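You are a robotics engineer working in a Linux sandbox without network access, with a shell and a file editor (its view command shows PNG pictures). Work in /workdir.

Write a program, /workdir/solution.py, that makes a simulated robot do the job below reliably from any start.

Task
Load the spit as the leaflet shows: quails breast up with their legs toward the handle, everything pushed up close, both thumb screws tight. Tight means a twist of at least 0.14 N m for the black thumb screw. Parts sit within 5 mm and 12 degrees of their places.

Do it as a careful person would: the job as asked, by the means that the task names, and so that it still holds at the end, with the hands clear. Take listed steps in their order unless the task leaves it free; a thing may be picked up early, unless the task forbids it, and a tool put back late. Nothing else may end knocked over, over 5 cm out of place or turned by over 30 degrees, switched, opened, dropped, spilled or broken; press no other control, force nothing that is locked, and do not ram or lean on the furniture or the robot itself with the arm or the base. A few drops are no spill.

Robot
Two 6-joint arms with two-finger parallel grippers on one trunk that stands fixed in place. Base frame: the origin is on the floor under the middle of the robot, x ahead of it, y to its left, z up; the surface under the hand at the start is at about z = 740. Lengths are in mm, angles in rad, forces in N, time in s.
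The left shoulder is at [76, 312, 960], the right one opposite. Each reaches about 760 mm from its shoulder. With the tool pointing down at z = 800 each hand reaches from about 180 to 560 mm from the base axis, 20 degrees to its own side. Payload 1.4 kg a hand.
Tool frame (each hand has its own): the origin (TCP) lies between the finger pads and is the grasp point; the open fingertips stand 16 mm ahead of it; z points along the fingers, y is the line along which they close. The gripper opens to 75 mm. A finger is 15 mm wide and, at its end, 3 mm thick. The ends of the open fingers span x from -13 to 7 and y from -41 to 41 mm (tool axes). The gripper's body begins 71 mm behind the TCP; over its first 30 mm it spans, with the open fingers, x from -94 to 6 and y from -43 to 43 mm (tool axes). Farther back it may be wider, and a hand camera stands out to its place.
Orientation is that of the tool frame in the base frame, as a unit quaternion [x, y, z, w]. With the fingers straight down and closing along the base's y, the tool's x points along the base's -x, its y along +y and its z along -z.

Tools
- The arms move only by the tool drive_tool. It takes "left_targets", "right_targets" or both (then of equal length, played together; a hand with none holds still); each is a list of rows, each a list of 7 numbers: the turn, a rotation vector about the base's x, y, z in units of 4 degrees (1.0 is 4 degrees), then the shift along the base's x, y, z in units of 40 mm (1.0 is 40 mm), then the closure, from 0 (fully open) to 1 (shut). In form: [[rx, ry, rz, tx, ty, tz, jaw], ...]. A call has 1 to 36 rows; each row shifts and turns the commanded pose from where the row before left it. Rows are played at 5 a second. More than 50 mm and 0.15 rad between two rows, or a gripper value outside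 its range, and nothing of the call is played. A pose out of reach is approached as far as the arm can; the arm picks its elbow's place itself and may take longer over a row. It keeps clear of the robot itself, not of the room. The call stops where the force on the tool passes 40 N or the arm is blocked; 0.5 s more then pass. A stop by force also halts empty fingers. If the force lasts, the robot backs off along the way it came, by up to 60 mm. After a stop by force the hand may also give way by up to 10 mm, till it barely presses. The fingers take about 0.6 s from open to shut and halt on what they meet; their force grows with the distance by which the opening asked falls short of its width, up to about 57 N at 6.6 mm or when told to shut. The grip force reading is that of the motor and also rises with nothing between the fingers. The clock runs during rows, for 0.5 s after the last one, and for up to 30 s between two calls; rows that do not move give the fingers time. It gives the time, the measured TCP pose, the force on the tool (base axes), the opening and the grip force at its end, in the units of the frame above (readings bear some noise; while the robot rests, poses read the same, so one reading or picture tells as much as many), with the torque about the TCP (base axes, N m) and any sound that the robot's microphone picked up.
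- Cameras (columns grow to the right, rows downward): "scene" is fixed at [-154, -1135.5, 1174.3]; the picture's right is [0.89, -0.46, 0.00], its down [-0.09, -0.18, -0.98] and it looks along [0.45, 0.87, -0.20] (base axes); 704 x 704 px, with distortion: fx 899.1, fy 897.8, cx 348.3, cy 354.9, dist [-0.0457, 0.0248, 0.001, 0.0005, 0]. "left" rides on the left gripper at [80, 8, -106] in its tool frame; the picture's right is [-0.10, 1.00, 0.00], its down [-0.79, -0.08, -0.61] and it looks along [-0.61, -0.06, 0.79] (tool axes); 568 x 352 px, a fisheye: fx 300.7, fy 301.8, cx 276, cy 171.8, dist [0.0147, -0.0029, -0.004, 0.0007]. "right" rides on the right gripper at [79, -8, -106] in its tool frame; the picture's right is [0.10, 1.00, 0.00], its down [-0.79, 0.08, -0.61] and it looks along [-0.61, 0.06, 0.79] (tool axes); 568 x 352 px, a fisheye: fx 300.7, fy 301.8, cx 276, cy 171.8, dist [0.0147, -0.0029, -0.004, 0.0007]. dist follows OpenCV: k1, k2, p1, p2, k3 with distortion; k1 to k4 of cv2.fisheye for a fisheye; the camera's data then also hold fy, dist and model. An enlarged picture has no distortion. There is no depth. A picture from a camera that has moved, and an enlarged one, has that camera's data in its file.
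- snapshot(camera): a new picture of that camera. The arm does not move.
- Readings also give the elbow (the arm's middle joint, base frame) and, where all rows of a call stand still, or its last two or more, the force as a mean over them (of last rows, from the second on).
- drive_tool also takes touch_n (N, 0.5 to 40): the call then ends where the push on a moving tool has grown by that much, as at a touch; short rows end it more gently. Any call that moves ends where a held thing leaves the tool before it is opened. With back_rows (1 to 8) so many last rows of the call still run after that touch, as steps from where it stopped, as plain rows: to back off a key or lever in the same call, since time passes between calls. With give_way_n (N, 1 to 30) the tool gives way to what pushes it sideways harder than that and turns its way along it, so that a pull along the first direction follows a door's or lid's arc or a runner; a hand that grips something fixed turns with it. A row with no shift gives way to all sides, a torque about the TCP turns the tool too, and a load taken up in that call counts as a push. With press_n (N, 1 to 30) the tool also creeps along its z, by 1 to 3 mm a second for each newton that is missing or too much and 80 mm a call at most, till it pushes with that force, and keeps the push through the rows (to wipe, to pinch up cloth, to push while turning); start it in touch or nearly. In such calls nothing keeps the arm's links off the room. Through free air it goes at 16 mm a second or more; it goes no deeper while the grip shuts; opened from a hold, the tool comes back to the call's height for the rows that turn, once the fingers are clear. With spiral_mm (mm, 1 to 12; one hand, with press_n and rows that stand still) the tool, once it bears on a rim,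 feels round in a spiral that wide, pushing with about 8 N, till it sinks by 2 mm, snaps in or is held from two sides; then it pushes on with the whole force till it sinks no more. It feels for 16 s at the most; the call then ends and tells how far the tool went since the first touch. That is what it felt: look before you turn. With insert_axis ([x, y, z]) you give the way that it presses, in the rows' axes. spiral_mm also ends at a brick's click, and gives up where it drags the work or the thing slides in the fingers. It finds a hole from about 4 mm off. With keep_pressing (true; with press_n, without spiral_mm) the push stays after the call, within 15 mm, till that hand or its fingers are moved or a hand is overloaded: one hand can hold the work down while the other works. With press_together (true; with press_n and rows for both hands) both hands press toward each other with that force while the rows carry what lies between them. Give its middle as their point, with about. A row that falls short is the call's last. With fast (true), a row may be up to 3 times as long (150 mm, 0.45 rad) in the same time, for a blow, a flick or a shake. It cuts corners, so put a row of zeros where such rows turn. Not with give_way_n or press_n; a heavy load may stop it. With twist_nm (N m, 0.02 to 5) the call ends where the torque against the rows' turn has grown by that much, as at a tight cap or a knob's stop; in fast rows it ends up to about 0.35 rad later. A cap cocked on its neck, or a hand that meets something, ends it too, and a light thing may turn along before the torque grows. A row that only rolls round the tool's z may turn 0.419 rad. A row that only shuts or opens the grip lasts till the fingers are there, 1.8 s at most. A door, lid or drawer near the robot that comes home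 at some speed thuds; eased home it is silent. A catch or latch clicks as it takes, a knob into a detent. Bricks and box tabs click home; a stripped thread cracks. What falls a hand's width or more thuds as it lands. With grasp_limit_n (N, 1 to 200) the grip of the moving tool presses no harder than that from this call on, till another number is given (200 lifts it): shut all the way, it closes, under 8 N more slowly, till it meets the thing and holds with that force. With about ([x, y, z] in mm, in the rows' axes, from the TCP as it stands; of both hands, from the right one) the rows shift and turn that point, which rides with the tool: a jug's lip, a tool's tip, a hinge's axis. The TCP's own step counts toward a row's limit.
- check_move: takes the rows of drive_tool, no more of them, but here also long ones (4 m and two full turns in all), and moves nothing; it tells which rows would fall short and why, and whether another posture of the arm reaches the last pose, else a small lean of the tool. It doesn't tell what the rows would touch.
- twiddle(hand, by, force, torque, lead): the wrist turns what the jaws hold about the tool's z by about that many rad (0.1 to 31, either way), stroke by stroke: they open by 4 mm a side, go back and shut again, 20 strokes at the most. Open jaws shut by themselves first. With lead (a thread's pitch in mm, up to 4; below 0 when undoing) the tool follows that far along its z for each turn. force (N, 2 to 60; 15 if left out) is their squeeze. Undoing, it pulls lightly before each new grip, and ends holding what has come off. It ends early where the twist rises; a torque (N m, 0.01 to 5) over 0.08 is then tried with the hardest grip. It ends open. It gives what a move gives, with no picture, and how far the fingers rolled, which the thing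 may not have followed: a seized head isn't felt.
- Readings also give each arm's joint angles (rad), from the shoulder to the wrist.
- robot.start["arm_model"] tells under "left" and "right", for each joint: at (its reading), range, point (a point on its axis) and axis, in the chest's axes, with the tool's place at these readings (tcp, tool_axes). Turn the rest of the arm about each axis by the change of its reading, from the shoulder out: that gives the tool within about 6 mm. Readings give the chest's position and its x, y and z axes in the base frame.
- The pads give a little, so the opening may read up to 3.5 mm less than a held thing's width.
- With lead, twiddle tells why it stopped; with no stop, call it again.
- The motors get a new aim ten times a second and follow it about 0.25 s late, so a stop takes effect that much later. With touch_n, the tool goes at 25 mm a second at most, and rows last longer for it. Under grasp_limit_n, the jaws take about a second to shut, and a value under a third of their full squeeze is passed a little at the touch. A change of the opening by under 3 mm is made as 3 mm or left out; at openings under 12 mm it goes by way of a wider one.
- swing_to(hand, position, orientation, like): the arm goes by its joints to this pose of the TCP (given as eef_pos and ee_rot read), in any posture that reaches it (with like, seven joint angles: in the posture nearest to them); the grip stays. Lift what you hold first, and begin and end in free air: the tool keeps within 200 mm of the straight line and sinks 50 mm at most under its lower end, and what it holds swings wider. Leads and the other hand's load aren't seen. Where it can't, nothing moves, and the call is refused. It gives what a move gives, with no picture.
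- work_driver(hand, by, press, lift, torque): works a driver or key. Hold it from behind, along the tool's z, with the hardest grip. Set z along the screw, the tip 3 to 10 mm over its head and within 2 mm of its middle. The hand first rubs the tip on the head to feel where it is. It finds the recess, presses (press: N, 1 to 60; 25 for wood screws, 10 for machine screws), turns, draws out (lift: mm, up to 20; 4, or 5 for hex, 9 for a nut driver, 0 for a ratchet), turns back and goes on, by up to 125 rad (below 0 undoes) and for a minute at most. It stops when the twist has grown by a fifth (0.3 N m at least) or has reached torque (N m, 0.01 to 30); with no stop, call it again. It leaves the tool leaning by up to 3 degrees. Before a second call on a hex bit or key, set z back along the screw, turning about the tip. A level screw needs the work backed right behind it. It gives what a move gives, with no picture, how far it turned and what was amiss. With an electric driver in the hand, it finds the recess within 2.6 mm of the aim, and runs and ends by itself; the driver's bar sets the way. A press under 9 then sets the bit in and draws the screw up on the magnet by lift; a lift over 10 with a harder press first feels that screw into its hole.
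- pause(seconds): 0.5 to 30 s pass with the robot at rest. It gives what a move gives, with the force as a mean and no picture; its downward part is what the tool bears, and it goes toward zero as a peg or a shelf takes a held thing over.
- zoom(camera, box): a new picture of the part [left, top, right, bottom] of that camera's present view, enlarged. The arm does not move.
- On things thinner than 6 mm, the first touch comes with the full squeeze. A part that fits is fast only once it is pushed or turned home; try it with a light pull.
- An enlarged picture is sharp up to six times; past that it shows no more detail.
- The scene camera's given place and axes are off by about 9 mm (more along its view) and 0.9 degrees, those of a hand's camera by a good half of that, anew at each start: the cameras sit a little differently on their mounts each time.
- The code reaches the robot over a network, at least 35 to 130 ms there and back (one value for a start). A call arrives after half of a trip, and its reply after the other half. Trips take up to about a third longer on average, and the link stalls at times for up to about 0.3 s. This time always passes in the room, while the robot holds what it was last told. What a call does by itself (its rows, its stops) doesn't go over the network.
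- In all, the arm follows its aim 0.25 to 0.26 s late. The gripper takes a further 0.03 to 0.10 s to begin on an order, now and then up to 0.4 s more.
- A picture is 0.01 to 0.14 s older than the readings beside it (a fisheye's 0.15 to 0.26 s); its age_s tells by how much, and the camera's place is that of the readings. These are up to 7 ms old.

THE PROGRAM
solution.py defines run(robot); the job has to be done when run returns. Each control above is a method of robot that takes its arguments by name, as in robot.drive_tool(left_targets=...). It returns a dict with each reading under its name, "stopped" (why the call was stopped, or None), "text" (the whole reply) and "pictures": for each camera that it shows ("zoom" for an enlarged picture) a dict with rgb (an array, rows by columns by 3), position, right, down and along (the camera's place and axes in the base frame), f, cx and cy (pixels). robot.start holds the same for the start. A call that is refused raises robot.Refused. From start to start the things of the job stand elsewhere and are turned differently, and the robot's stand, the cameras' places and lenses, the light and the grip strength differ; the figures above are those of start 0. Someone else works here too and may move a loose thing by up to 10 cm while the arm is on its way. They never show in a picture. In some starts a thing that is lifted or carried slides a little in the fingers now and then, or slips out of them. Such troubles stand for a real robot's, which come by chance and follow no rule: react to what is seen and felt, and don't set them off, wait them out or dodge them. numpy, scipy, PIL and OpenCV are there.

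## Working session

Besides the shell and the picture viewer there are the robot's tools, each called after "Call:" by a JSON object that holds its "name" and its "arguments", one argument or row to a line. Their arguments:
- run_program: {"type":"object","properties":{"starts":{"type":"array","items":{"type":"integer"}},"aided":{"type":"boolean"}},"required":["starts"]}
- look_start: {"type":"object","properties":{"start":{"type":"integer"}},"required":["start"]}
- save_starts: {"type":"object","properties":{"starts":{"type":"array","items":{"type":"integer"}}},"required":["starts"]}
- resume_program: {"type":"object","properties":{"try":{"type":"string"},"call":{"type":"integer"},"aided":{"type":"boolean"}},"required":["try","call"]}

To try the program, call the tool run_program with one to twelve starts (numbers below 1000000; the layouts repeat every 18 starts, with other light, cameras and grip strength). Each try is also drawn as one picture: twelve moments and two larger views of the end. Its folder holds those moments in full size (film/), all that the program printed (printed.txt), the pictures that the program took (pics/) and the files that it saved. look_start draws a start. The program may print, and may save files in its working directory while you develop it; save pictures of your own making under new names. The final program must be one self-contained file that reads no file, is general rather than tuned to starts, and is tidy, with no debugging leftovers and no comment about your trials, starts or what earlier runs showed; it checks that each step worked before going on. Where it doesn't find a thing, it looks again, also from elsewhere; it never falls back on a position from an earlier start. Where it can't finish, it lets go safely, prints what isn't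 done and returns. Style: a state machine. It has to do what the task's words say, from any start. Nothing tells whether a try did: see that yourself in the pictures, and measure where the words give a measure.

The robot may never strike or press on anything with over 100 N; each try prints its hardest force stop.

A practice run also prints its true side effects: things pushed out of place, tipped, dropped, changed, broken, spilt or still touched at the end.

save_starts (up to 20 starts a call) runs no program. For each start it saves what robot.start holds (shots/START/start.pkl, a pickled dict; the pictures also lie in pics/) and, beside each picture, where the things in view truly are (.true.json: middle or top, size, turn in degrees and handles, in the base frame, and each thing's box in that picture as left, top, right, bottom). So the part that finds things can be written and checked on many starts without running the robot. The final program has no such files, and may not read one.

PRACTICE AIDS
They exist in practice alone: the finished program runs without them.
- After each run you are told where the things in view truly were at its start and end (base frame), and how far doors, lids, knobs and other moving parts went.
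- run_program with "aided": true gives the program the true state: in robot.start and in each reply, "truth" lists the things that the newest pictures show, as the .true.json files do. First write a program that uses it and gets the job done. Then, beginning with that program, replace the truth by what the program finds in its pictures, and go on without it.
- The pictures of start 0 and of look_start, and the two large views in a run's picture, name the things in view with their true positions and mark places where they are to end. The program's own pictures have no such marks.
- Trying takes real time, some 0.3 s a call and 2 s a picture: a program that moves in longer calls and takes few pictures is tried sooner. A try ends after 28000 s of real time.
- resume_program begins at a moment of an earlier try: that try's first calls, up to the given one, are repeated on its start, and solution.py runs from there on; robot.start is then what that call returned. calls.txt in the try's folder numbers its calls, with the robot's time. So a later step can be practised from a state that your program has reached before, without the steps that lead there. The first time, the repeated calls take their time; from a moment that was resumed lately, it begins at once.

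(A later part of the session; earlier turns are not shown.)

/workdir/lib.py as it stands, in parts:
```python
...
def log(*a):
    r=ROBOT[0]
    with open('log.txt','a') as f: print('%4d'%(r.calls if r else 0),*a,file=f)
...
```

```bash
cd /workdir; for s in 0 1 2 4 7 9 12 13 15 17; do echo "== $s"; grep "TROUBLE\|SPENT\|!!" runs/046_start$s/log.txt | cut -c1-210; done
```

```text
== 0
 246 TROUBLE Trouble a straight move leaves the reach of the right arm ['<module>', 'mount', 'thread', 'slide', 'straight_path']
 422 TROUBLE Trouble the quail sits askew in the fingers ['_run_module_as_main', '_run_code', '<module>', 'fetch']
 503 TROUBLE Missing the quail is not seen on the rod ['_run_module_as_main', '_run_code', '<module>', 'inspect', 'measure_on_rod']
 533 TROUBLE Trouble no clear way for the left arm ['clear', 'transfer', 'put_down', 'go', 'travel', 'route']
 573 TROUBLE Trouble no clear way for the left arm ['clear', 'transfer', 'put_down', 'go', 'travel', 'route']
 607 TROUBLE Missing the quail is not where it was ['<module>', 'clear', 'transfer', 'lift', 'take']
 636 TROUBLE Trouble no clear way for the left arm ['clear', 'transfer', 'put_down', 'go', 'travel', 'route']
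 636 SPENT 2216 173.05993545 {'swing_to': array([2.0, 1.7, 1.6]), 'pause': array([131.0, 237.1, 12517.9]), 'snapshot': array([36.0, 59.7, 0.0]), 'drive_tool': array([389.0, 1380.3, 40152.7]), 'zoom': array([78.
== 1
 247 !! drive_tool {'stopped': 'stopped in row 7 (left hand): the held thing left the tool; the commanded pose is now the measured one'}
 248 TROUBLE Dropped the end fork has slipped out of the left hand ['fetch', 'transfer', 'put_down', 'go', 'travel', 'followed', 'follow']
 298 TROUBLE Trouble the fingers did not get hold of the end fork ['fetch', 'transfer', 'lift', 'take', 'failure']
 317 TROUBLE Trouble there is no place to lay the end fork ['_run_code', '<module>', 'fetch', 'transfer', 'plan_transfer']
 347 TROUBLE Trouble the fingers did not get hold of the end fork ['fetch', 'transfer', 'lift', 'take', 'failure']
 366 TROUBLE Trouble there is no place to lay the end fork ['_run_code', '<module>', 'clear', 'transfer', 'plan_transfer']
 383 TROUBLE Trouble there is no place to lay the end fork ['_run_code', '<module>', 'clear', 'transfer', 'plan_transfer']
 400 TROUBLE Trouble there is no place to lay the end fork ['_run_code', '<module>', 'clear', 'transfer', 'plan_transfer']
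 401 SPENT 2165 663.054235401 {'swing_to': array([3.0, 2.8, 2.3]), 'pause': array([107.0, 274.7, 8743.4]), 'snapshot': array([36.0, 56.5, 0.0]), 'drive_tool': array([199.0, 802.5, 20778.1]), 'zoom': array([56.0
== 2
 294 !! drive_tool {'stopped': 'stopped in row 9 (right hand): the held thing left the tool; the commanded pose is now the measured one'}
 295 TROUBLE Dropped the quail has slipped out of the right hand ['mount', 'thread', 'go', 'travel', 'followed', 'follow']
 315 TROUBLE Trouble there is no place to lay the quail ['_run_code', '<module>', 'clear', 'transfer', 'plan_transfer']
 332 TROUBLE Trouble there is no place to lay the quail ['_run_code', '<module>', 'clear', 'transfer', 'plan_transfer']
 360 !! drive_tool {'stopped': 'stopped in row 4 (right hand): the held thing left the tool; the commanded pose is now the measured one'}
 361 TROUBLE Dropped the quail has slipped out of the right hand ['clear', 'transfer', 'lift', 'withdraw', 'glide', 'followed', 'follow']
 389 !! drive_tool {'stopped': 'stopped in row 1 (right hand): the held thing left the tool; the commanded pose is now the measured one'}
 389 TROUBLE Trouble the fingers did not get hold of the quail ['clear', 'transfer', 'lift', 'take', 'failure']
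 526 !! drive_tool {'stopped': 'stopped in row 4 (right hand): the held thing left the tool; the commanded pose is now the measured one'}
 527 TROUBLE Dropped the double fork has slipped out of the right hand ['fetch', 'lift', 'withdraw', 'glide', 'followed', 'follow']
 555 TROUBLE Trouble the fingers did not get hold of the double fork ['<module>', 'fetch', 'lift', 'take', 'failure']
 555 SPENT 1997 209.792743706 {'swing_to': array([6.0, 6.9, 4.6]), 'pause': array([133.0, 275.8, 13205.8]), 'snapshot': array([40.0, 63.8, 0.0]), 'drive_tool': array([303.0, 1059.0, 33639.1]), 'zoom': array([73
== 4
 155 TROUBLE Missing the double fork is not where it was ['_run_module_as_main', '_run_code', '<module>', 'clear', 'observe']
 165 TROUBLE Missing the double fork is not where it was ['_run_module_as_main', '_run_code', '<module>', 'recover', 'observe']
 414 !! drive_tool {'stopped': 'stopped in row 12 (left hand): the held thing left the tool; the commanded pose is now the measured one'}
 415 TROUBLE Dropped the bearing has slipped out of the left hand ['fetch', 'transfer', 'put_down', 'go', 'travel', 'followed', 'follow']
 428 TROUBLE Missing the bearing is not where it was ['_run_module_as_main', '_run_code', '<module>', 'recover', 'observe']
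 450 TROUBLE Trouble there is no place to lay the bearing ['_run_code', '<module>', 'fetch', 'transfer', 'plan_transfer']
 467 TROUBLE Trouble there is no place to lay the bearing ['_run_code', '<module>', 'fetch', 'transfer', 'plan_transfer']
 484 TROUBLE Trouble there is no place to lay the bearing ['_run_code', '<module>', 'fetch', 'transfer', 'plan_transfer']
 501 TROUBLE Trouble there is no place to lay the bearing ['_run_code', '<module>', 'fetch', 'transfer', 'plan_transfer']
 518 TROUBLE Trouble there is no place to lay the bearing ['_run_code', '<module>', 'fetch', 'transfer', 'plan_transfer']
 519 SPENT 1982 336.916963168 {'swing_to': array([3.0, 2.7, 2.3]), 'pause': array([182.0, 338.5, 21485.5]), 'snapshot': array([82.0, 117.3, 0.0]), 'drive_tool': array([168.0, 770.9, 52224.3]), 'zoom': array([84
== 7
 189 TROUBLE Missing the bearing is not seen on the rod ['_run_module_as_main', '_run_code', '<module>', 'inspect', 'measure_on_rod']
 196 TROUBLE Missing the bearing is not seen on the rod ['_run_code', '<module>', 'recover', 'seek_on_rod', 'measure_on_rod']
 202 TROUBLE Missing the bearing is not seen on the rod ['_run_code', '<module>', 'recover', 'seek_on_rod', 'measure_on_rod']
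 208 TROUBLE Missing the bearing is not seen on the rod ['_run_code', '<module>', 'recover', 'seek_on_rod', 'measure_on_rod']
 214 TROUBLE Missing the bearing is not seen on the rod ['_run_code', '<module>', 'recover', 'seek_on_rod', 'measure_on_rod']
 220 TROUBLE Missing the bearing is not seen on the rod ['_run_code', '<module>', 'recover', 'seek_on_rod', 'measure_on_rod']
 226 TROUBLE Missing the bearing is not seen on the rod ['_run_code', '<module>', 'recover', 'seek_on_rod', 'measure_on_rod']
 267 TROUBLE Missing the bearing is not seen on the rod ['_run_module_as_main', '_run_code', '<module>', 'inspect', 'measure_on_rod']
 274 TROUBLE Missing the bearing is not seen on the rod ['_run_code', '<module>', 'recover', 'seek_on_rod', 'measure_on_rod']
 280 TROUBLE Missing the bearing is not seen on the rod ['_run_code', '<module>', 'recover', 'seek_on_rod', 'measure_on_rod']
 286 TROUBLE Missing the bearing is not seen on the rod ['_run_code', '<module>', 'recover', 'seek_on_rod', 'measure_on_rod']
 292 TROUBLE Missing the bearing is not seen on the rod ['_run_code', '<module>', 'recover', 'seek_on_rod', 'measure_on_rod']
 298 TROUBLE Missing the bearing is not seen on the rod ['_run_code', '<module>', 'recover', 'seek_on_rod', 'measure_on_rod']
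 304 TROUBLE Missing the bearing is not seen on the rod ['_run_code', '<module>', 'recover', 'seek_on_rod', 'measure_on_rod']
 345 TROUBLE Missing the bearing is not seen on the rod ['_run_module_as_main', '_run_code', '<module>', 'inspect', 'measure_on_rod']
 352 TROUBLE Missing the bearing is not seen on the rod ['_run_code', '<module>', 'recover', 'seek_on_rod', 'measure_on_rod']
 358 TROUBLE Missing the bearing is not seen on the rod ['_run_code', '<module>', 'recover', 'seek_on_rod', 'measure_on_rod']
 364 TROUBLE Missing the bearing is not seen on the rod ['_run_code', '<module>', 'recover', 'seek_on_rod', 'measure_on_rod']
 370 TROUBLE Missing the bearing is not seen on the rod ['_run_code', '<module>', 'recover', 'seek_on_rod', 'measure_on_rod']
 376 TROUBLE Missing the bearing is not seen on the rod ['_run_code', '<module>', 'recover', 'seek_on_rod', 'measure_on_rod']
 426 TROUBLE Missing the end fork is not where it was ['_run_module_as_main', '_run_code', '<module>', 'fetch', 'observe']
 436 TROUBLE Missing the end fork is not where it was ['_run_module_as_main', '_run_code', '<module>', 'recover', 'observe']
 563 TROUBLE Trouble the quail sits askew in the fingers ['_run_module_as_main', '_run_code', '<module>', 'fetch']
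 604 TROUBLE Trouble the quail sits askew in the fingers ['_run_module_as_main', '_run_code', '<module>', 'fetch']
 655 !! drive_tool {'stopped': 'stopped in row 3 (right hand): the held thing left the tool; the commanded pose is now the measured one'}
 656 TROUBLE Dropped the quail has slipped out of the right hand ['mount', 'thread', 'slide', 'followed', 'follow']
 656 SPENT 2026 118.667638927 {'swing_to': array([2.0, 2.3, 2.0]), 'pause': array([163.0, 260.6, 15388.0]), 'snapshot': array([41.0, 64.8, 0.0]), 'drive_tool': array([351.0, 1197.5, 51877.9]), 'zoom': array([99
== 9
 540 TROUBLE Trouble the double fork does not go onto the rod ['_run_module_as_main', '_run_code', '<module>', 'mount', 'thread']
 551 TROUBLE Missing the double fork is not seen on the rod ['_run_code', '<module>', 'recover', 'seek_on_rod', 'measure_on_rod']
 557 TROUBLE Missing the double fork is not seen on the rod ['_run_code', '<module>', 'recover', 'seek_on_rod', 'measure_on_rod']
 563 TROUBLE Missing the double fork is not seen on the rod ['_run_code', '<module>', 'recover', 'seek_on_rod', 'measure_on_rod']
 569 TROUBLE Missing the double fork is not seen on the rod ['_run_code', '<module>', 'recover', 'seek_on_rod', 'measure_on_rod']
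 575 TROUBLE Missing the double fork is not seen on the rod ['_run_code', '<module>', 'recover', 'seek_on_rod', 'measure_on_rod']
 575 TROUBLE Missing the double fork is not on the rod ['_run_module_as_main', '_run_code', '<module>', 'recover', 'seek_on_rod']
 763 TROUBLE Missing the double fork is not seen on the rod ['_run_code', '<module>', 'search', 'seek_on_rod', 'measure_on_rod']
 769 TROUBLE Missing the double fork is not seen on the rod ['_run_code', '<module>', 'search', 'seek_on_rod', 'measure_on_rod']
 775 TROUBLE Missing the double fork is not seen on the rod ['_run_code', '<module>', 'search', 'seek_on_rod', 'measure_on_rod']
 781 TROUBLE Missing the double fork is not seen on the rod ['_run_code', '<module>', 'search', 'seek_on_rod', 'measure_on_rod']
 787 TROUBLE Missing the double fork is not seen on the rod ['_run_code', '<module>', 'search', 'seek_on_rod', 'measure_on_rod']
 787 TROUBLE Missing the double fork is not on the rod ['_run_module_as_main', '_run_code', '<module>', 'search', 'seek_on_rod']
 933 TROUBLE Missing the double fork is not seen on the rod ['_run_code', '<module>', 'search', 'seek_on_rod', 'measure_on_rod']
 939 TROUBLE Missing the double fork is not seen on the rod ['_run_code', '<module>', 'search', 'seek_on_rod', 'measure_on_rod']
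 945 TROUBLE Missing the double fork is not seen on the rod ['_run_code', '<module>', 'search', 'seek_on_rod', 'measure_on_rod']
 951 TROUBLE Missing the double fork is not seen on the rod ['_run_code', '<module>', 'search', 'seek_on_rod', 'measure_on_rod']
 957 TROUBLE Missing the double fork is not seen on the rod ['_run_code', '<module>', 'search', 'seek_on_rod', 'measure_on_rod']
 957 TROUBLE Missing the double fork is not on the rod ['_run_module_as_main', '_run_code', '<module>', 'search', 'seek_on_rod']
1103 TROUBLE Missing the double fork is not seen on the rod ['_run_code', '<module>', 'search', 'seek_on_rod', 'measure_on_rod']
1109 TROUBLE Missing the double fork is not seen on the rod ['_run_code', '<module>', 'search', 'seek_on_rod', 'measure_on_rod']
1115 TROUBLE Missing the double fork is not seen on the rod ['_run_code', '<module>', 'search', 'seek_on_rod', 'measure_on_rod']
1121 TROUBLE Missing the double fork is not seen on the rod ['_run_code', '<module>', 'search', 'seek_on_rod', 'measure_on_rod']
1127 TROUBLE Missing the double fork is not seen on the rod ['_run_code', '<module>', 'search', 'seek_on_rod', 'measure_on_rod']
1127 TROUBLE Missing the double fork is not on the rod ['_run_module_as_main', '_run_code', '<module>', 'search', 'seek_on_rod']
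1275 TROUBLE Missing the double fork is not seen on the rod ['_run_code', '<module>', 'search', 'seek_on_rod', 'measure_on_rod']
1281 TROUBLE Missing the double fork is not seen on the rod ['_run_code', '<module>', 'search', 'seek_on_rod', 'measure_on_rod']
1287 TROUBLE Missing the double fork is not seen on the rod ['_run_code', '<module>', 'search', 'seek_on_rod', 'measure_on_rod']
1293 TROUBLE Missing the double fork is not seen on the rod ['_run_code', '<module>', 'search', 'seek_on_rod', 'measure_on_rod']
1299 TROUBLE Missing the double fork is not seen on the rod ['_run_code', '<module>', 'search', 'seek_on_rod', 'measure_on_rod']
1299 TROUBLE Missing the double fork is not on the rod ['_run_module_as_main', '_run_code', '<module>', 'search', 'seek_on_rod']
1445 TROUBLE Missing the double fork is not seen on the rod ['_run_code', '<module>', 'search', 'seek_on_rod', 'measure_on_rod']
1451 TROUBLE Missing the double fork is not seen on the rod ['_run_code', '<module>', 'search', 'seek_on_rod', 'measure_on_rod']
1457 TROUBLE Missing the double fork is not seen on the rod ['_run_code', '<module>', 'search', 'seek_on_rod', 'measure_on_rod']
1463 TROUBLE Missing the double fork is not seen on the rod ['_run_code', '<module>', 'search', 'seek_on_rod', 'measure_on_rod']
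1469 TROUBLE Missing the double fork is not seen on the rod ['_run_code', '<module>', 'search', 'seek_on_rod', 'measure_on_rod']
1469 TROUBLE Missing the double fork is not on the rod ['_run_module_as_main', '_run_code', '<module>', 'search', 'seek_on_rod']
1615 TROUBLE Missing the double fork is not seen on the rod ['_run_code', '<module>', 'search', 'seek_on_rod', 'measure_on_rod']
1621 TROUBLE Missing the double fork is not seen on the rod ['_run_code', '<module>', 'search', 'seek_on_rod', 'measure_on_rod']
1627 TROUBLE Missing the double fork is not seen on the rod ['_run_code', '<module>', 'search', 'seek_on_rod', 'measure_on_rod']
1633 TROUBLE Missing the double fork is not seen on the rod ['_run_code', '<module>', 'search', 'seek_on_rod', 'measure_on_rod']
1639 TROUBLE Missing the double fork is not seen on the rod ['_run_code', '<module>', 'search', 'seek_on_rod', 'measure_on_rod']
1639 TROUBLE Missing the double fork is not on the rod ['_run_module_as_main', '_run_code', '<module>', 'search', 'seek_on_rod']
1640 SPENT 4542 396.825449794 {'swing_to': array([2.0, 1.9, 1.6]), 'pause': array([501.0, 654.1, 218929.6]), 'snapshot': array([263.0, 330.7, 0.0]), 'drive_tool': array([653.0, 2628.7, 523336.6]), 'zoom': array
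== 12
 168 TROUBLE Trouble the fingers did not get hold of the double fork ['clear', 'transfer', 'lift', 'take', 'failure']
 195 TROUBLE Trouble the fingers did not get hold of the double fork ['clear', 'transfer', 'lift', 'take', 'failure']
 247 !! drive_tool {'stopped': 'stopped in row 5 (left hand): the held thing left the tool; the commanded pose is now the measured one'}
 248 TROUBLE Dropped the double fork has slipped out of the left hand ['clear', 'transfer', 'put_down', 'go', 'travel', 'followed', 'follow']
 309 TROUBLE Trouble the fingers do not get round the bearing ['<module>', 'fetch', 'lift', 'take', 'failure']
 340 TROUBLE Trouble the fingers do not get round the bearing ['<module>', 'fetch', 'lift', 'take', 'failure']
 401 TROUBLE Trouble the bearing sits askew in the fingers ['_run_module_as_main', '_run_code', '<module>', 'fetch']
 444 TROUBLE Trouble the fingers do not get round the bearing ['<module>', 'fetch', 'lift', 'take', 'failure']
 444 SPENT 1570 194.960118718 {'swing_to': array([3.0, 2.6, 2.4]), 'pause': array([112.0, 156.1, 5349.0]), 'snapshot': array([36.0, 59.7, 0.0]), 'drive_tool': array([227.0, 812.0, 25812.3]), 'zoom': array([66.0
== 13
 277 !! drive_tool {'stopped': 'stopped in row 8 (right hand): the held thing left the tool; the commanded pose is now the measured one'}
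 278 TROUBLE Dropped the end fork has slipped out of the right hand ['mount', 'thread', 'go', 'travel', 'followed', 'follow']
 291 TROUBLE Missing the end fork is not where it was ['_run_module_as_main', '_run_code', '<module>', 'recover', 'observe']
 327 !! drive_tool {'stopped': 'stopped in row 31 (left hand): the held thing left the tool; the commanded pose is now the measured one', 'heard': 'thud'}
 328 TROUBLE Dropped the end fork has slipped out of the left hand ['fetch', 'transfer', 'put_down', 'go', 'travel', 'followed', 'follow']
 342 TROUBLE Missing the end fork is not where it was ['_run_module_as_main', '_run_code', '<module>', 'recover', 'observe']
 380 !! drive_tool {'stopped': 'stopped in row 4 (left hand): the force on the tool passed its limit at 49 N (the readings are from after the stop); the commanded pose is now the measured one'}
 411 TROUBLE Trouble the fingers did not get hold of the end fork ['clear', 'transfer', 'lift', 'take', 'failure']
 441 TROUBLE Trouble the fingers did not get hold of the end fork ['clear', 'transfer', 'lift', 'take', 'failure']
 468 TROUBLE Trouble the fingers did not get hold of the end fork ['clear', 'transfer', 'lift', 'take', 'failure']
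 487 TROUBLE Trouble there is no place to lay the end fork ['_run_code', '<module>', 'fetch', 'transfer', 'plan_transfer']
 504 TROUBLE Trouble there is no place to lay the end fork ['_run_code', '<module>', 'fetch', 'transfer', 'plan_transfer']
 505 SPENT 1892 224.232432793 {'swing_to': array([5.0, 4.8, 4.1]), 'pause': array([124.0, 214.7, 9356.5]), 'snapshot': array([46.0, 72.8, 0.0]), 'drive_tool': array([267.0, 1010.1, 37319.2]), 'zoom': array([63.
== 15
 124 TROUBLE Missing the screw is not where it was ['<module>', 'clear', 'transfer', 'lift', 'take']
 785 TROUBLE Trouble the fingers do not get round the end fork ['fetch', 'transfer', 'lift', 'take', 'failure']
1242 TROUBLE Trouble the screw does not go into the boss ['_run_module_as_main', '_run_code', '<module>', 'set_screw', 'insert']
1446 !! drive_tool {'stopped': 'stopped in row 28 (left hand): the torque grew by the amount asked; the commanded pose is now the measured one'}
1458 !! drive_tool {'stopped': 'stopped in row 8 (left hand): the torque grew by the amount asked; the commanded pose is now the measured one'}
1466 !! drive_tool {'stopped': 'stopped in row 5 (left hand): the torque grew by the amount asked; the commanded pose is now the measured one'}
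1528 TROUBLE Trouble the fingers do not get round the screw ['<module>', 'fetch', 'lift', 'take', 'failure']
1742 !! drive_tool {'stopped': 'stopped in row 11 (right hand): the held thing left the tool; the commanded pose is now the measured one'}
1750 !! drive_tool {'stopped': 'stopped in row 18 (right hand): the torque grew by the amount asked; the commanded pose is now the measured one'}
1757 !! drive_tool {'stopped': 'stopped in row 17 (right hand): the held thing left the tool; the commanded pose is now the measured one'}
1764 !! drive_tool {'stopped': 'stopped in row 6 (right hand): the torque grew by the amount asked; the commanded pose is now the measured one'}
1780 SPENT 5677 173.229515808 {'swing_to': array([9.0, 9.6, 7.8]), 'pause': array([258.0, 455.0, 48288.3]), 'snapshot': array([48.0, 78.3, 0.0]), 'drive_tool': array([1283.0, 4459.6, 204517.7]), 'zoom': array([
== 17
 170 TROUBLE Trouble the fingers do not get round the handle ['clear', 'transfer', 'lift', 'take', 'failure']
 297 TROUBLE Missing the bearing is not seen on the rod ['_run_module_as_main', '_run_code', '<module>', 'inspect', 'measure_on_rod']
 304 TROUBLE Missing the bearing is not seen on the rod ['_run_code', '<module>', 'recover', 'seek_on_rod', 'measure_on_rod']
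 310 TROUBLE Missing the bearing is not seen on the rod ['_run_code', '<module>', 'recover', 'seek_on_rod', 'measure_on_rod']
 352 TROUBLE Missing the end fork is not where it was ['_run_module_as_main', '_run_code', '<module>', 'fetch', 'observe']
 362 TROUBLE Missing the end fork is not where it was ['_run_module_as_main', '_run_code', '<module>', 'recover', 'observe']
 407 TROUBLE Missing the end fork is not where it was ['_run_module_as_main', '_run_code', '<module>', 'fetch', 'observe']
 417 TROUBLE Missing the end fork is not where it was ['_run_module_as_main', '_run_code', '<module>', 'recover', 'observe']
 575 TROUBLE Trouble a straight move leaves the reach of the right arm ['_run_code', '<module>', 'advance', 'leave_on_rod', 'glide', 'straight_path']
 819 TROUBLE Missing the double fork is not where it was ['_run_module_as_main', '_run_code', '<module>', 'fetch', 'observe']
 829 TROUBLE Missing the double fork is not where it was ['_run_module_as_main', '_run_code', '<module>', 'recover', 'observe']
 852 TROUBLE Trouble no hand gets at the double fork ['_run_module_as_main', '_run_code', '<module>', 'fetch', 'transfer']
 853 SPENT 2945 266.451226874 {'swing_to': array([2.0, 2.1, 1.8]), 'pause': array([184.0, 324.3, 34287.6]), 'snapshot': array([59.0, 88.1, 0.0]), 'drive_tool': array([507.0, 1849.6, 83738.4]), 'zoom': array([10
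```

View /workdir/runs/046_start15/film.png

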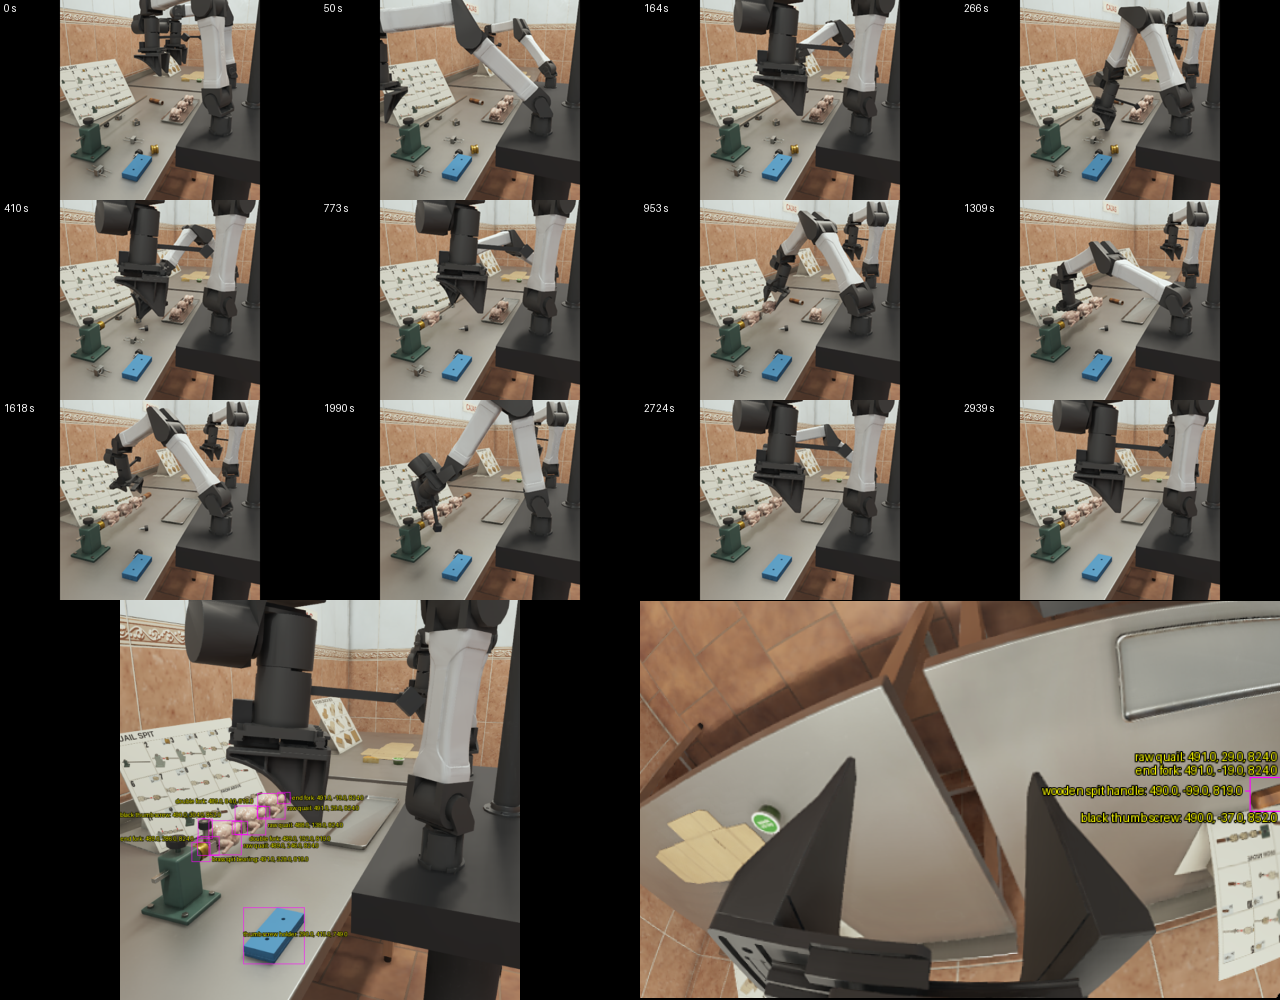

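```bash
cd /workdir && cat > L <<'EOF'
#!/bin/bash
grep -v "identify\|fit_at_spot\|take_stock" /workdir/runs/$1_start$2/log.txt | awk -v a=$3 -v b=$4 '$1>=a && $1<=b' | cut -c1-${5:-175}
EOF
chmod +x L; ./L 046 0 222 250; echo ...; ./L 046 0 400 540
```

```text
 222   check_hold bearing 0.75 [532.8 -125.7 819.0] y90.3 r[-0.0 -0.2 0.4] d[0.1 -0.3 -0.6] TRUE [536, -126, 818] y-90 t17
 222   rod_error [0.5 -0.0 0.6]
 230   slide right 23.1/28.0 r[-0.8 0.0 0.1] d[-0.0 -0.5 0.1] 23.8
 233   check_hold bearing 0.75 [536.3 -124.6 819.7] y90.1 r[0.1 -0.0 0.1] d[0.1 -1.2 -0.1] TRUE [539, -125, 819] y-90 t16
 233   rod_error [0.9 -0.0 0.9]
 242   slide right 8.9/28.0 r[-0.5 0.0 -0.3] d[0.8 -0.5 3.5] 23.8
 245   check_hold bearing 0.76 [536.8 -127.1 821.6] y89.7 r[0.0 -0.2 -0.0] d[0.0 -0.8 1.1] TRUE [540, -128, 821] y-91 t16
 245   rod_error [0.0 -0.0 0.0]
 246 TROUBLE Trouble a straight move leaves the reach of the right arm ['<module>', 'mount', 'thread', 'slide', 'straight_path']
 246 CHECK recover (84s) call 246 t 416.5
 246 STATE recover bearing
...
 403   rod_error [0.8 -0.0 0.6]
 403   rod_error [1.0 -0.0 0.0]
 403   fit_on_rod end fork 0.80 [536.2 305.0 821.0] y-90.2 r[-0.2 -0.1 -0.1] d[4.8 -0.0 -0.1] TRUE [540, 287, 824] y-90 t0
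 403   fit_on_rod bearing 0.83 [536.4 327.9 821.0] y-90.0 r[-0.8 0.1 0.1] d[0.4 0.1 -0.1] TRUE [540, 328, 819] y90 t0
 403   on rod bearing [12.9 0.1 -0.1] x[57.3 0.1 -0.1] z[0.1 0.8 57.3] roll -1 TRUE [540, 328, 819] y90 t0
 403   on rod end fork [35.8 -0.0 -0.1] x[57.3 -0.1 0.1] z[-0.1 0.2 57.3] roll -0 TRUE [540, 287, 824] y-90 t0
 404 CHECK clear (16s) call 404 t 680.0
 404 STATE clear quail
 404 CHECK fetch (0s) call 404 t 680.0
 404 STATE fetch quail
 412   observe quail 0.75 [361.0 -231.0 766.5] y-88.6 r[0.9 1.0 0.0] d[-0.2 -0.1 1.1] TRUE [365, -230, 771] y-88 t0
 412   best_mount 0.5 quail [361.0 -231.0 766.5]
 415   take quail 0.71 [362.0 -232.0 766.4] y-88.3 r[-0.0 -0.0 0.4] d[1.0 1.0 -0.0] TRUE [365, -230, 771] y-88 t0
 419   took right quail 54.3 [-3.1 0.0 6.9] x[-54.7 0.0 16.9] z[-16.9 0.0 -54.7]
 422   check_hold quail 0.31 [361.7 -231.8 785.9] y-83.1 r[1.5 0.3 5.5] d[-1.4 2.8 0.2] TRUE [362, -235, 783] y-89 t29
 422   check_hold quail 0.42 [359.9 -229.7 781.6] y-90.0 r[0.0 46.2 -1.4] d[-5.0 1.2 -4.5] TRUE [362, -235, 783] y-89 t29
 422 TROUBLE Trouble the quail sits askew in the fingers ['_run_module_as_main', '_run_code', '<module>', 'fetch']
 423 CHECK recover (53s) call 423 t 716.7
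 423 STATE recover quail
 430   slide right 18.8/19.0 r[0.2 0.0 0.0] d[-1.1 0.4 0.0] 53.7
 430   let_go quail [569.0 -173.5 -57.4] x[52.3 0.6 -23.5] z[23.5 -0.3 52.3]
 443   observe quail 0.65 [360.0 -230.4 766.7] y-89.7 r[0.3 -0.1 -0.1] d[2.6 -2.0 5.2] TRUE [363, -229, 771] y-90 t0
 444 CHECK clear (55s) call 444 t 746.5
 444 STATE clear quail
 444 CHECK fetch (0s) call 444 t 746.5
 444 STATE fetch quail
 450   observe quail 0.74 [359.5 -229.6 767.4] y-89.7 r[-0.7 -0.1 0.0] d[-0.8 -0.5 0.7] TRUE [363, -229, 771] y-90 t0
 450   best_mount 0.8 quail [359.5 -229.6 767.4]
 454   take quail 0.67 [359.8 -231.7 767.1] y-90.1 r[0.1 -0.0 -0.4] d[2.1 0.3 -0.3] TRUE [363, -229, 771] y-90 t0
 460   took right quail 54.3 [-4.0 -3.7 13.2] x[57.3 0.0 0.0] z[0.0 23.4 -52.3]
 463   check_hold quail 0.48 [355.4 -231.1 783.2] y-94.4 r[0.6 0.7 -4.3] d[-4.4 1.0 -1.9] TRUE [359, -231, 789] y-96 t1
 463   check_hold quail 0.50 [355.1 -233.4 784.7] y-101.5 r[1.3 -38.9 -20.7] d[0.4 0.2 0.4] TRUE [359, -231, 789] y-96 t1
 464 CHECK mount (46s) call 464 t 775.7
 464 STATE mount quail
 468   check_hold quail 0.43 [534.0 -166.1 817.3] y-92.7 r[0.8 -1.6 -2.8] d[3.2 0.2 -1.2] TRUE [538, -163, 825] y-91 t1
 468   check_hold quail 0.53 [536.0 -162.9 817.5] y-92.1 r[0.7 -38.0 -11.8] d[3.8 2.3 -0.6] TRUE [538, -163, 825] y-91 t1
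 468   rod_error [0.5 -0.0 0.1]
 478   slide right 27.6/28.0 r[0.2 -1.1 -0.5] d[3.9 -0.7 8.4] 54.0
 481   slide right 64.8/56.0 r[2.0 -3.5 0.8] d[11.2 -0.0 22.8] 52.9
 481 CHECK advance (62s) call 481 t 803.3
 481 STATE advance quail
 485   slide right 151.3/152.0 r[2.0 -3.9 -1.0] d[18.9 -0.0 18.5] 52.4
 488   fit_on_rod quail 0.25 [542.3 76.1 823.2] y-93.3 r[0.5 -0.4 -3.2] d[14.7 7.9 3.0] TRUE [563, 81, 846] y-113 t25
 488   sight [249.9 22.4 15.5] x[57.2 -1.0 -2.7] z[2.7 -4.4 57.1] roll 4
 492   settle miss 16.1 r[1.5 -2.4 -0.5] d[10.9 3.0 10.9] leave_on_rod
 492   let_go quail [246.5 11.2 26.8] x[57.3 -0.4 -1.5] z[1.5 -2.4 57.2]
 496 CHECK inspect (48s) call 496 t 826.5
 496 STATE inspect quail
 503   rod_error [1.5 -0.0 1.3]
 503   rod_error [0.0 -0.0 0.0]
 503   fit_on_rod quail 0.21 [528.0 72.1 819.5] y-90.6 r[8.4 0.0 -0.5] d[21.3 -7.1 0.2] TRUE [570, 63, 767] y-95 t0
 503 TROUBLE Missing the quail is not seen on the rod ['_run_module_as_main', '_run_code', '<module>', 'inspect', 'measure_on_rod']
 504 CHECK recover (25s) call 504 t 845.9
 504 STATE recover quail
 513   observe quail 0.17 [560.5 92.5 766.6] y-77.7 r[0.1 -0.3 13.0] d[0.7 12.9 5.1] TRUE [570, 63, 767] y-95 t0
 514 CHECK clear (24s) call 514 t 863.9
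 514 STATE clear quail
 520   observe quail 0.54 [564.0 61.7 762.9] y-94.3 r[0.0 0.0 1.6] d[0.6 -1.8 2.2] TRUE [570, 63, 767] y-95 t0
 520   transfer left c2.8 [-5.4 -0.9 8.3] x[-56.3 -0.1 -10.8] z[10.4 16.4 -53.9] to [330.0 220.0 761.5] x[-28.7 -49.6 0.0] z[0.0 0.0 57.3] 3.8s
 525   take quail 0.50 [566.7 63.5 762.6] y-94.9 r[-0.0 0.0 -0.6] d[-2.1 2.6 -0.3] TRUE [570, 63, 767] y-95 t0
 531   settle miss 2.1 r[0.1 0.0 0.2] d[1.4 -0.5 1.4] take
 532   took left quail 53.5 [-5.4 -0.9 8.3] x[-56.3 -0.1 -10.8] z[10.4 16.4 -53.9]
 533 TROUBLE Trouble no clear way for the left arm ['clear', 'transfer', 'put_down', 'go', 'travel', 'route']
 533 CHECK recover (60s) call 533 t 900.8
 533 STATE recover quail
 538   settle miss 5.5 r[0.5 0.8 -0.0] d[-3.0 0.6 -4.3] put_down
```

```bash
cd /workdir && cat mj.py dev.py; ls runs/046_start0 | sed -n 1,200p | tr '\n' ' ' | cut -c1-3000; ls runs/046_start0/pics | tail -3
```

```text
import cv2,sys,glob,numpy as np
ims=[]
for a in sys.argv[1:]:
    run,*calls=a.split(':')
    for c in calls:
        for f in sorted(glob.glob(f'/workdir/runs/{run}/f{int(c):04d}_*.jpg')):
            im=cv2.imread(f)
            for k in range(im.shape[1]//400):
                t=im[:,400*k:400*k+400].copy(); cv2.putText(t,f'{run[-3:]} {c}',(5,20),0,.6,(0,255,255),2); ims.append(t)
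n=4; ims+=[ims[0]*0]*(-len(ims)%n)
cv2.imwrite('/workdir/v/a.png',np.vstack([np.hstack(ims[i:i+n]) for i in range(0,len(ims),n)]))
import os; os.environ.setdefault('OMP_NUM_THREADS','1')
from lib import *
import pickle,mont,sys,time
np.set_printoptions(precision=1,suppress=True,linewidth=220)
def V(d):
    v=View.__new__(View); v.__dict__.update(d); v._slopes={}; v.maps={}; return v
def tri(eyes,rays):
    A=np.eye(3)-rays[:,:,None]*rays[:,None,:]
    p=np.linalg.solve(A.sum(0),(A@eyes[...,None]).sum(0))[:,0]
    return p,norm((A@(p-eyes)[...,None])[...,0])
def load(run): return pickle.load(open(f'/workdir/runs/{run}/out.pkl','rb'))
def ip(u): return tuple(int(round(x)) for x in u)
class Fake: pass
def arms_of(D):
    rb=Fake(); rb.start=D['start']; arms=[Arm(rb,'left',1),Arm(rb,'right',-1)]
    for a in arms: a.calibration=D['cal'][a.name]
    return arms
def draw(v,items,scale=1):
    im=cv2.resize(v.rgb[...,::-1],None,fx=scale,fy=scale,interpolation=cv2.INTER_CUBIC)
    for shape,T in items:
        p,u,n=edges_in_view(shape,T,v)
        for a in u: cv2.circle(im,ip((a+.5)*scale*8-4),8,(0,0,255),-1,cv2.LINE_AA,3)
    return im
def flat(p,yaw): return pose(turn([0,0,yaw]),p)
def yawof(T): return np.degrees(np.arctan2(T[1,0],T[0,0]))
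def fit_each(shape,T,vs,spread):
    """fit per view shifts by moving each camera sideways"""
    out=[]
    for v in vs:
        Ti,f=fit(shape,T,[v],[1e-3]*3+[6,6,6],spans=(6,6,4,2.5,1.5,1,.8),view_slack=.01)
        d=Ti[:3,3]-T[:3,3]; ray=unit(T[:3,3]-v.eye); out.append(((d-ray*(d@ray)),d@ray,f))
    return out
def edge_score(shape,T,vs):
    tot=0;n=0
    for v in vs:
        Ti,_=fit(shape,T,[v],[.01]*3+[2,2,2],spans=(1.5,.8,.6),view_slack=.01)
        p,u,nn=edges_in_view(shape,Ti,v); s=v.scale(T[:3,3]); o,c=edge_offsets(v,u,nn,1.0*s)
        tot+=(c*np.exp(-(o/s/.35)**2)).sum(); n+=len(o)
    return tot/n
def tune(make,p,sets,step=.5,rounds=2):
    p=dict(p); sc=lambda p:np.mean([edge_score(make(**p),T,vs) for T,vs in sets]); best=sc(p)
    for r in range(rounds):
        for k in p:
            for s in (step,-step):
                while True:
                    q=dict(p); q[k]+=s; v=sc(q)
                    if v<=best: break
                    p,best=q,v
        print(round(best,3),p,flush=True); step/=2
    return p

import glob
def fitcase(path):
    D=load_state(path); folder=os.path.dirname(path)
    pics=sorted(glob.glob(folder+'/pics/*.png'),key=lambda f:int(os.path.basename(f).split('_')[0])); pics=[f for f in pics if not os.path.basename(f).startswith('000')]
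    calls=[int(l.split()[0]) for l in open(folder+'/calls.txt') if 'zoom' in l or 'snapshot' in l]; m=dict(zip(calls[::-1],pics[::-1]))
    for v in D['views']:
        v.rgb=cv2.imread(m[v.call])[...,::-1].copy(); v.blind=np.unpackbits(v.blind)[:v.rgb.shape[0]*v.rgb.shape[1]].reshape(v.rgb.shape[:2])>0
    return D
def job_at(t):
    f=min(glob.glob('/workdir/state/*.pkl')+glob.glob('/workdir/old/state043/*.pkl'),key=lambda f:abs(float(os.path.basename(f).split('_')[0])-t)); return load_state(f)[1][0]
def jobs(run):
    out={}
    for l in open(f'/workdir/runs/{run}/log.txt'):
        if ' CHECK ' in l:
            w=l.split(); c=int(w[w.index('call')+1]); t=float(w[-1])
            for f in glob.glob('/workdir/state/%.1f_*.pkl'%t):
                k,(j,s)=load_state(f)
                if k==c: out[c]=(j,s)
    return out
calls.txt f0120_observe.jpg f0120_observe_do.pkl f0125_take.jpg f0125_take_do.pkl f0149_observe.jpg f0149_observe_do.pkl f0153_take.jpg f0153_take_do.pkl f0177_observe.jpg f0177_observe_be.pkl f0181_take.jpg f0181_take_be.pkl f0203_observe.jpg f0203_observe_be.pkl f0207_take.jpg f0207_take_be.pkl f0217_check_hold.jpg f0217_check_hold_be.pkl f0222_check_hold.jpg f0222_check_hold_be.pkl f0233_check_hold.jpg f0233_check_hold_be.pkl f0245_check_hold.jpg f0245_check_hold_be.pkl f0270_observe.jpg f0270_observe_be.pkl f0277_observe.jpg f0277_observe_be.pkl f0281_take.jpg f0281_take_be.pkl f0288_check_hold.jpg f0288_check_hold_be.pkl f0293_check_hold.jpg f0293_check_hold_be.pkl f0335_fit_on_rod.jpg f0335_fit_on_rod_be.pkl f0342_observe.jpg f0342_observe_en.pkl f0347_take.jpg f0347_take_en.pkl f0357_check_hold.jpg f0357_check_hold_en.pkl f0362_check_hold.jpg f0362_check_hold_en.pkl f0403_fit_on_rod.jpg f0403_fit_on_rod_be.pkl f0403_fit_on_rod_en.pkl f0412_observe.jpg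 f0412_observe_qu.pkl f0415_take.jpg f0415_take_qu.pkl f0422_check_hold.jpg f0422_check_hold_qu.pkl f0443_observe.jpg f0443_observe_qu.pkl f0450_observe.jpg f0450_observe_qu.pkl f0454_take.jpg f0454_take_qu.pkl f0463_check_hold.jpg f0463_check_hold_qu.pkl f0468_check_hold.jpg f0468_check_hold_qu.pkl f0488_fit_on_rod.jpg f0488_fit_on_rod_qu.pkl f0503_fit_on_rod.jpg f0503_fit_on_rod_qu.pkl f0513_fit_at_spot.jpg f0513_fit_at_spot_qu.pkl f0513_observe.jpg f0513_observe_qu.pkl f0520_observe.jpg f0520_observe_qu.pkl f0525_take.jpg f0525_take_qu.pkl f0556_observe.jpg f0556_observe_qu.pkl f0563_observe.jpg f0563_observe_qu.pkl f0567_take.jpg f0567_take_qu.pkl f0596_observe.jpg f0596_observe_qu.pkl f0603_fit_at_spot.jpg f0603_fit_at_spot_qu.pkl f0603_observe.jpg f0603_observe_qu.pkl f0607_take.jpg f0607_take_qu.pkl f0619_observe.jpg f0619_observe_qu.pkl f0626_fit_at_spot.jpg f0626_fit_at_spot_qu.pkl f0626_observe.jpg f0626_observe_qu.pkl f0630_take.jpg f0630_take_qu.pkl film film.png lag.txt log.txt pics printed.txt solution.py 
678_zoom.png
683_zoom.json
683_zoom.png
```

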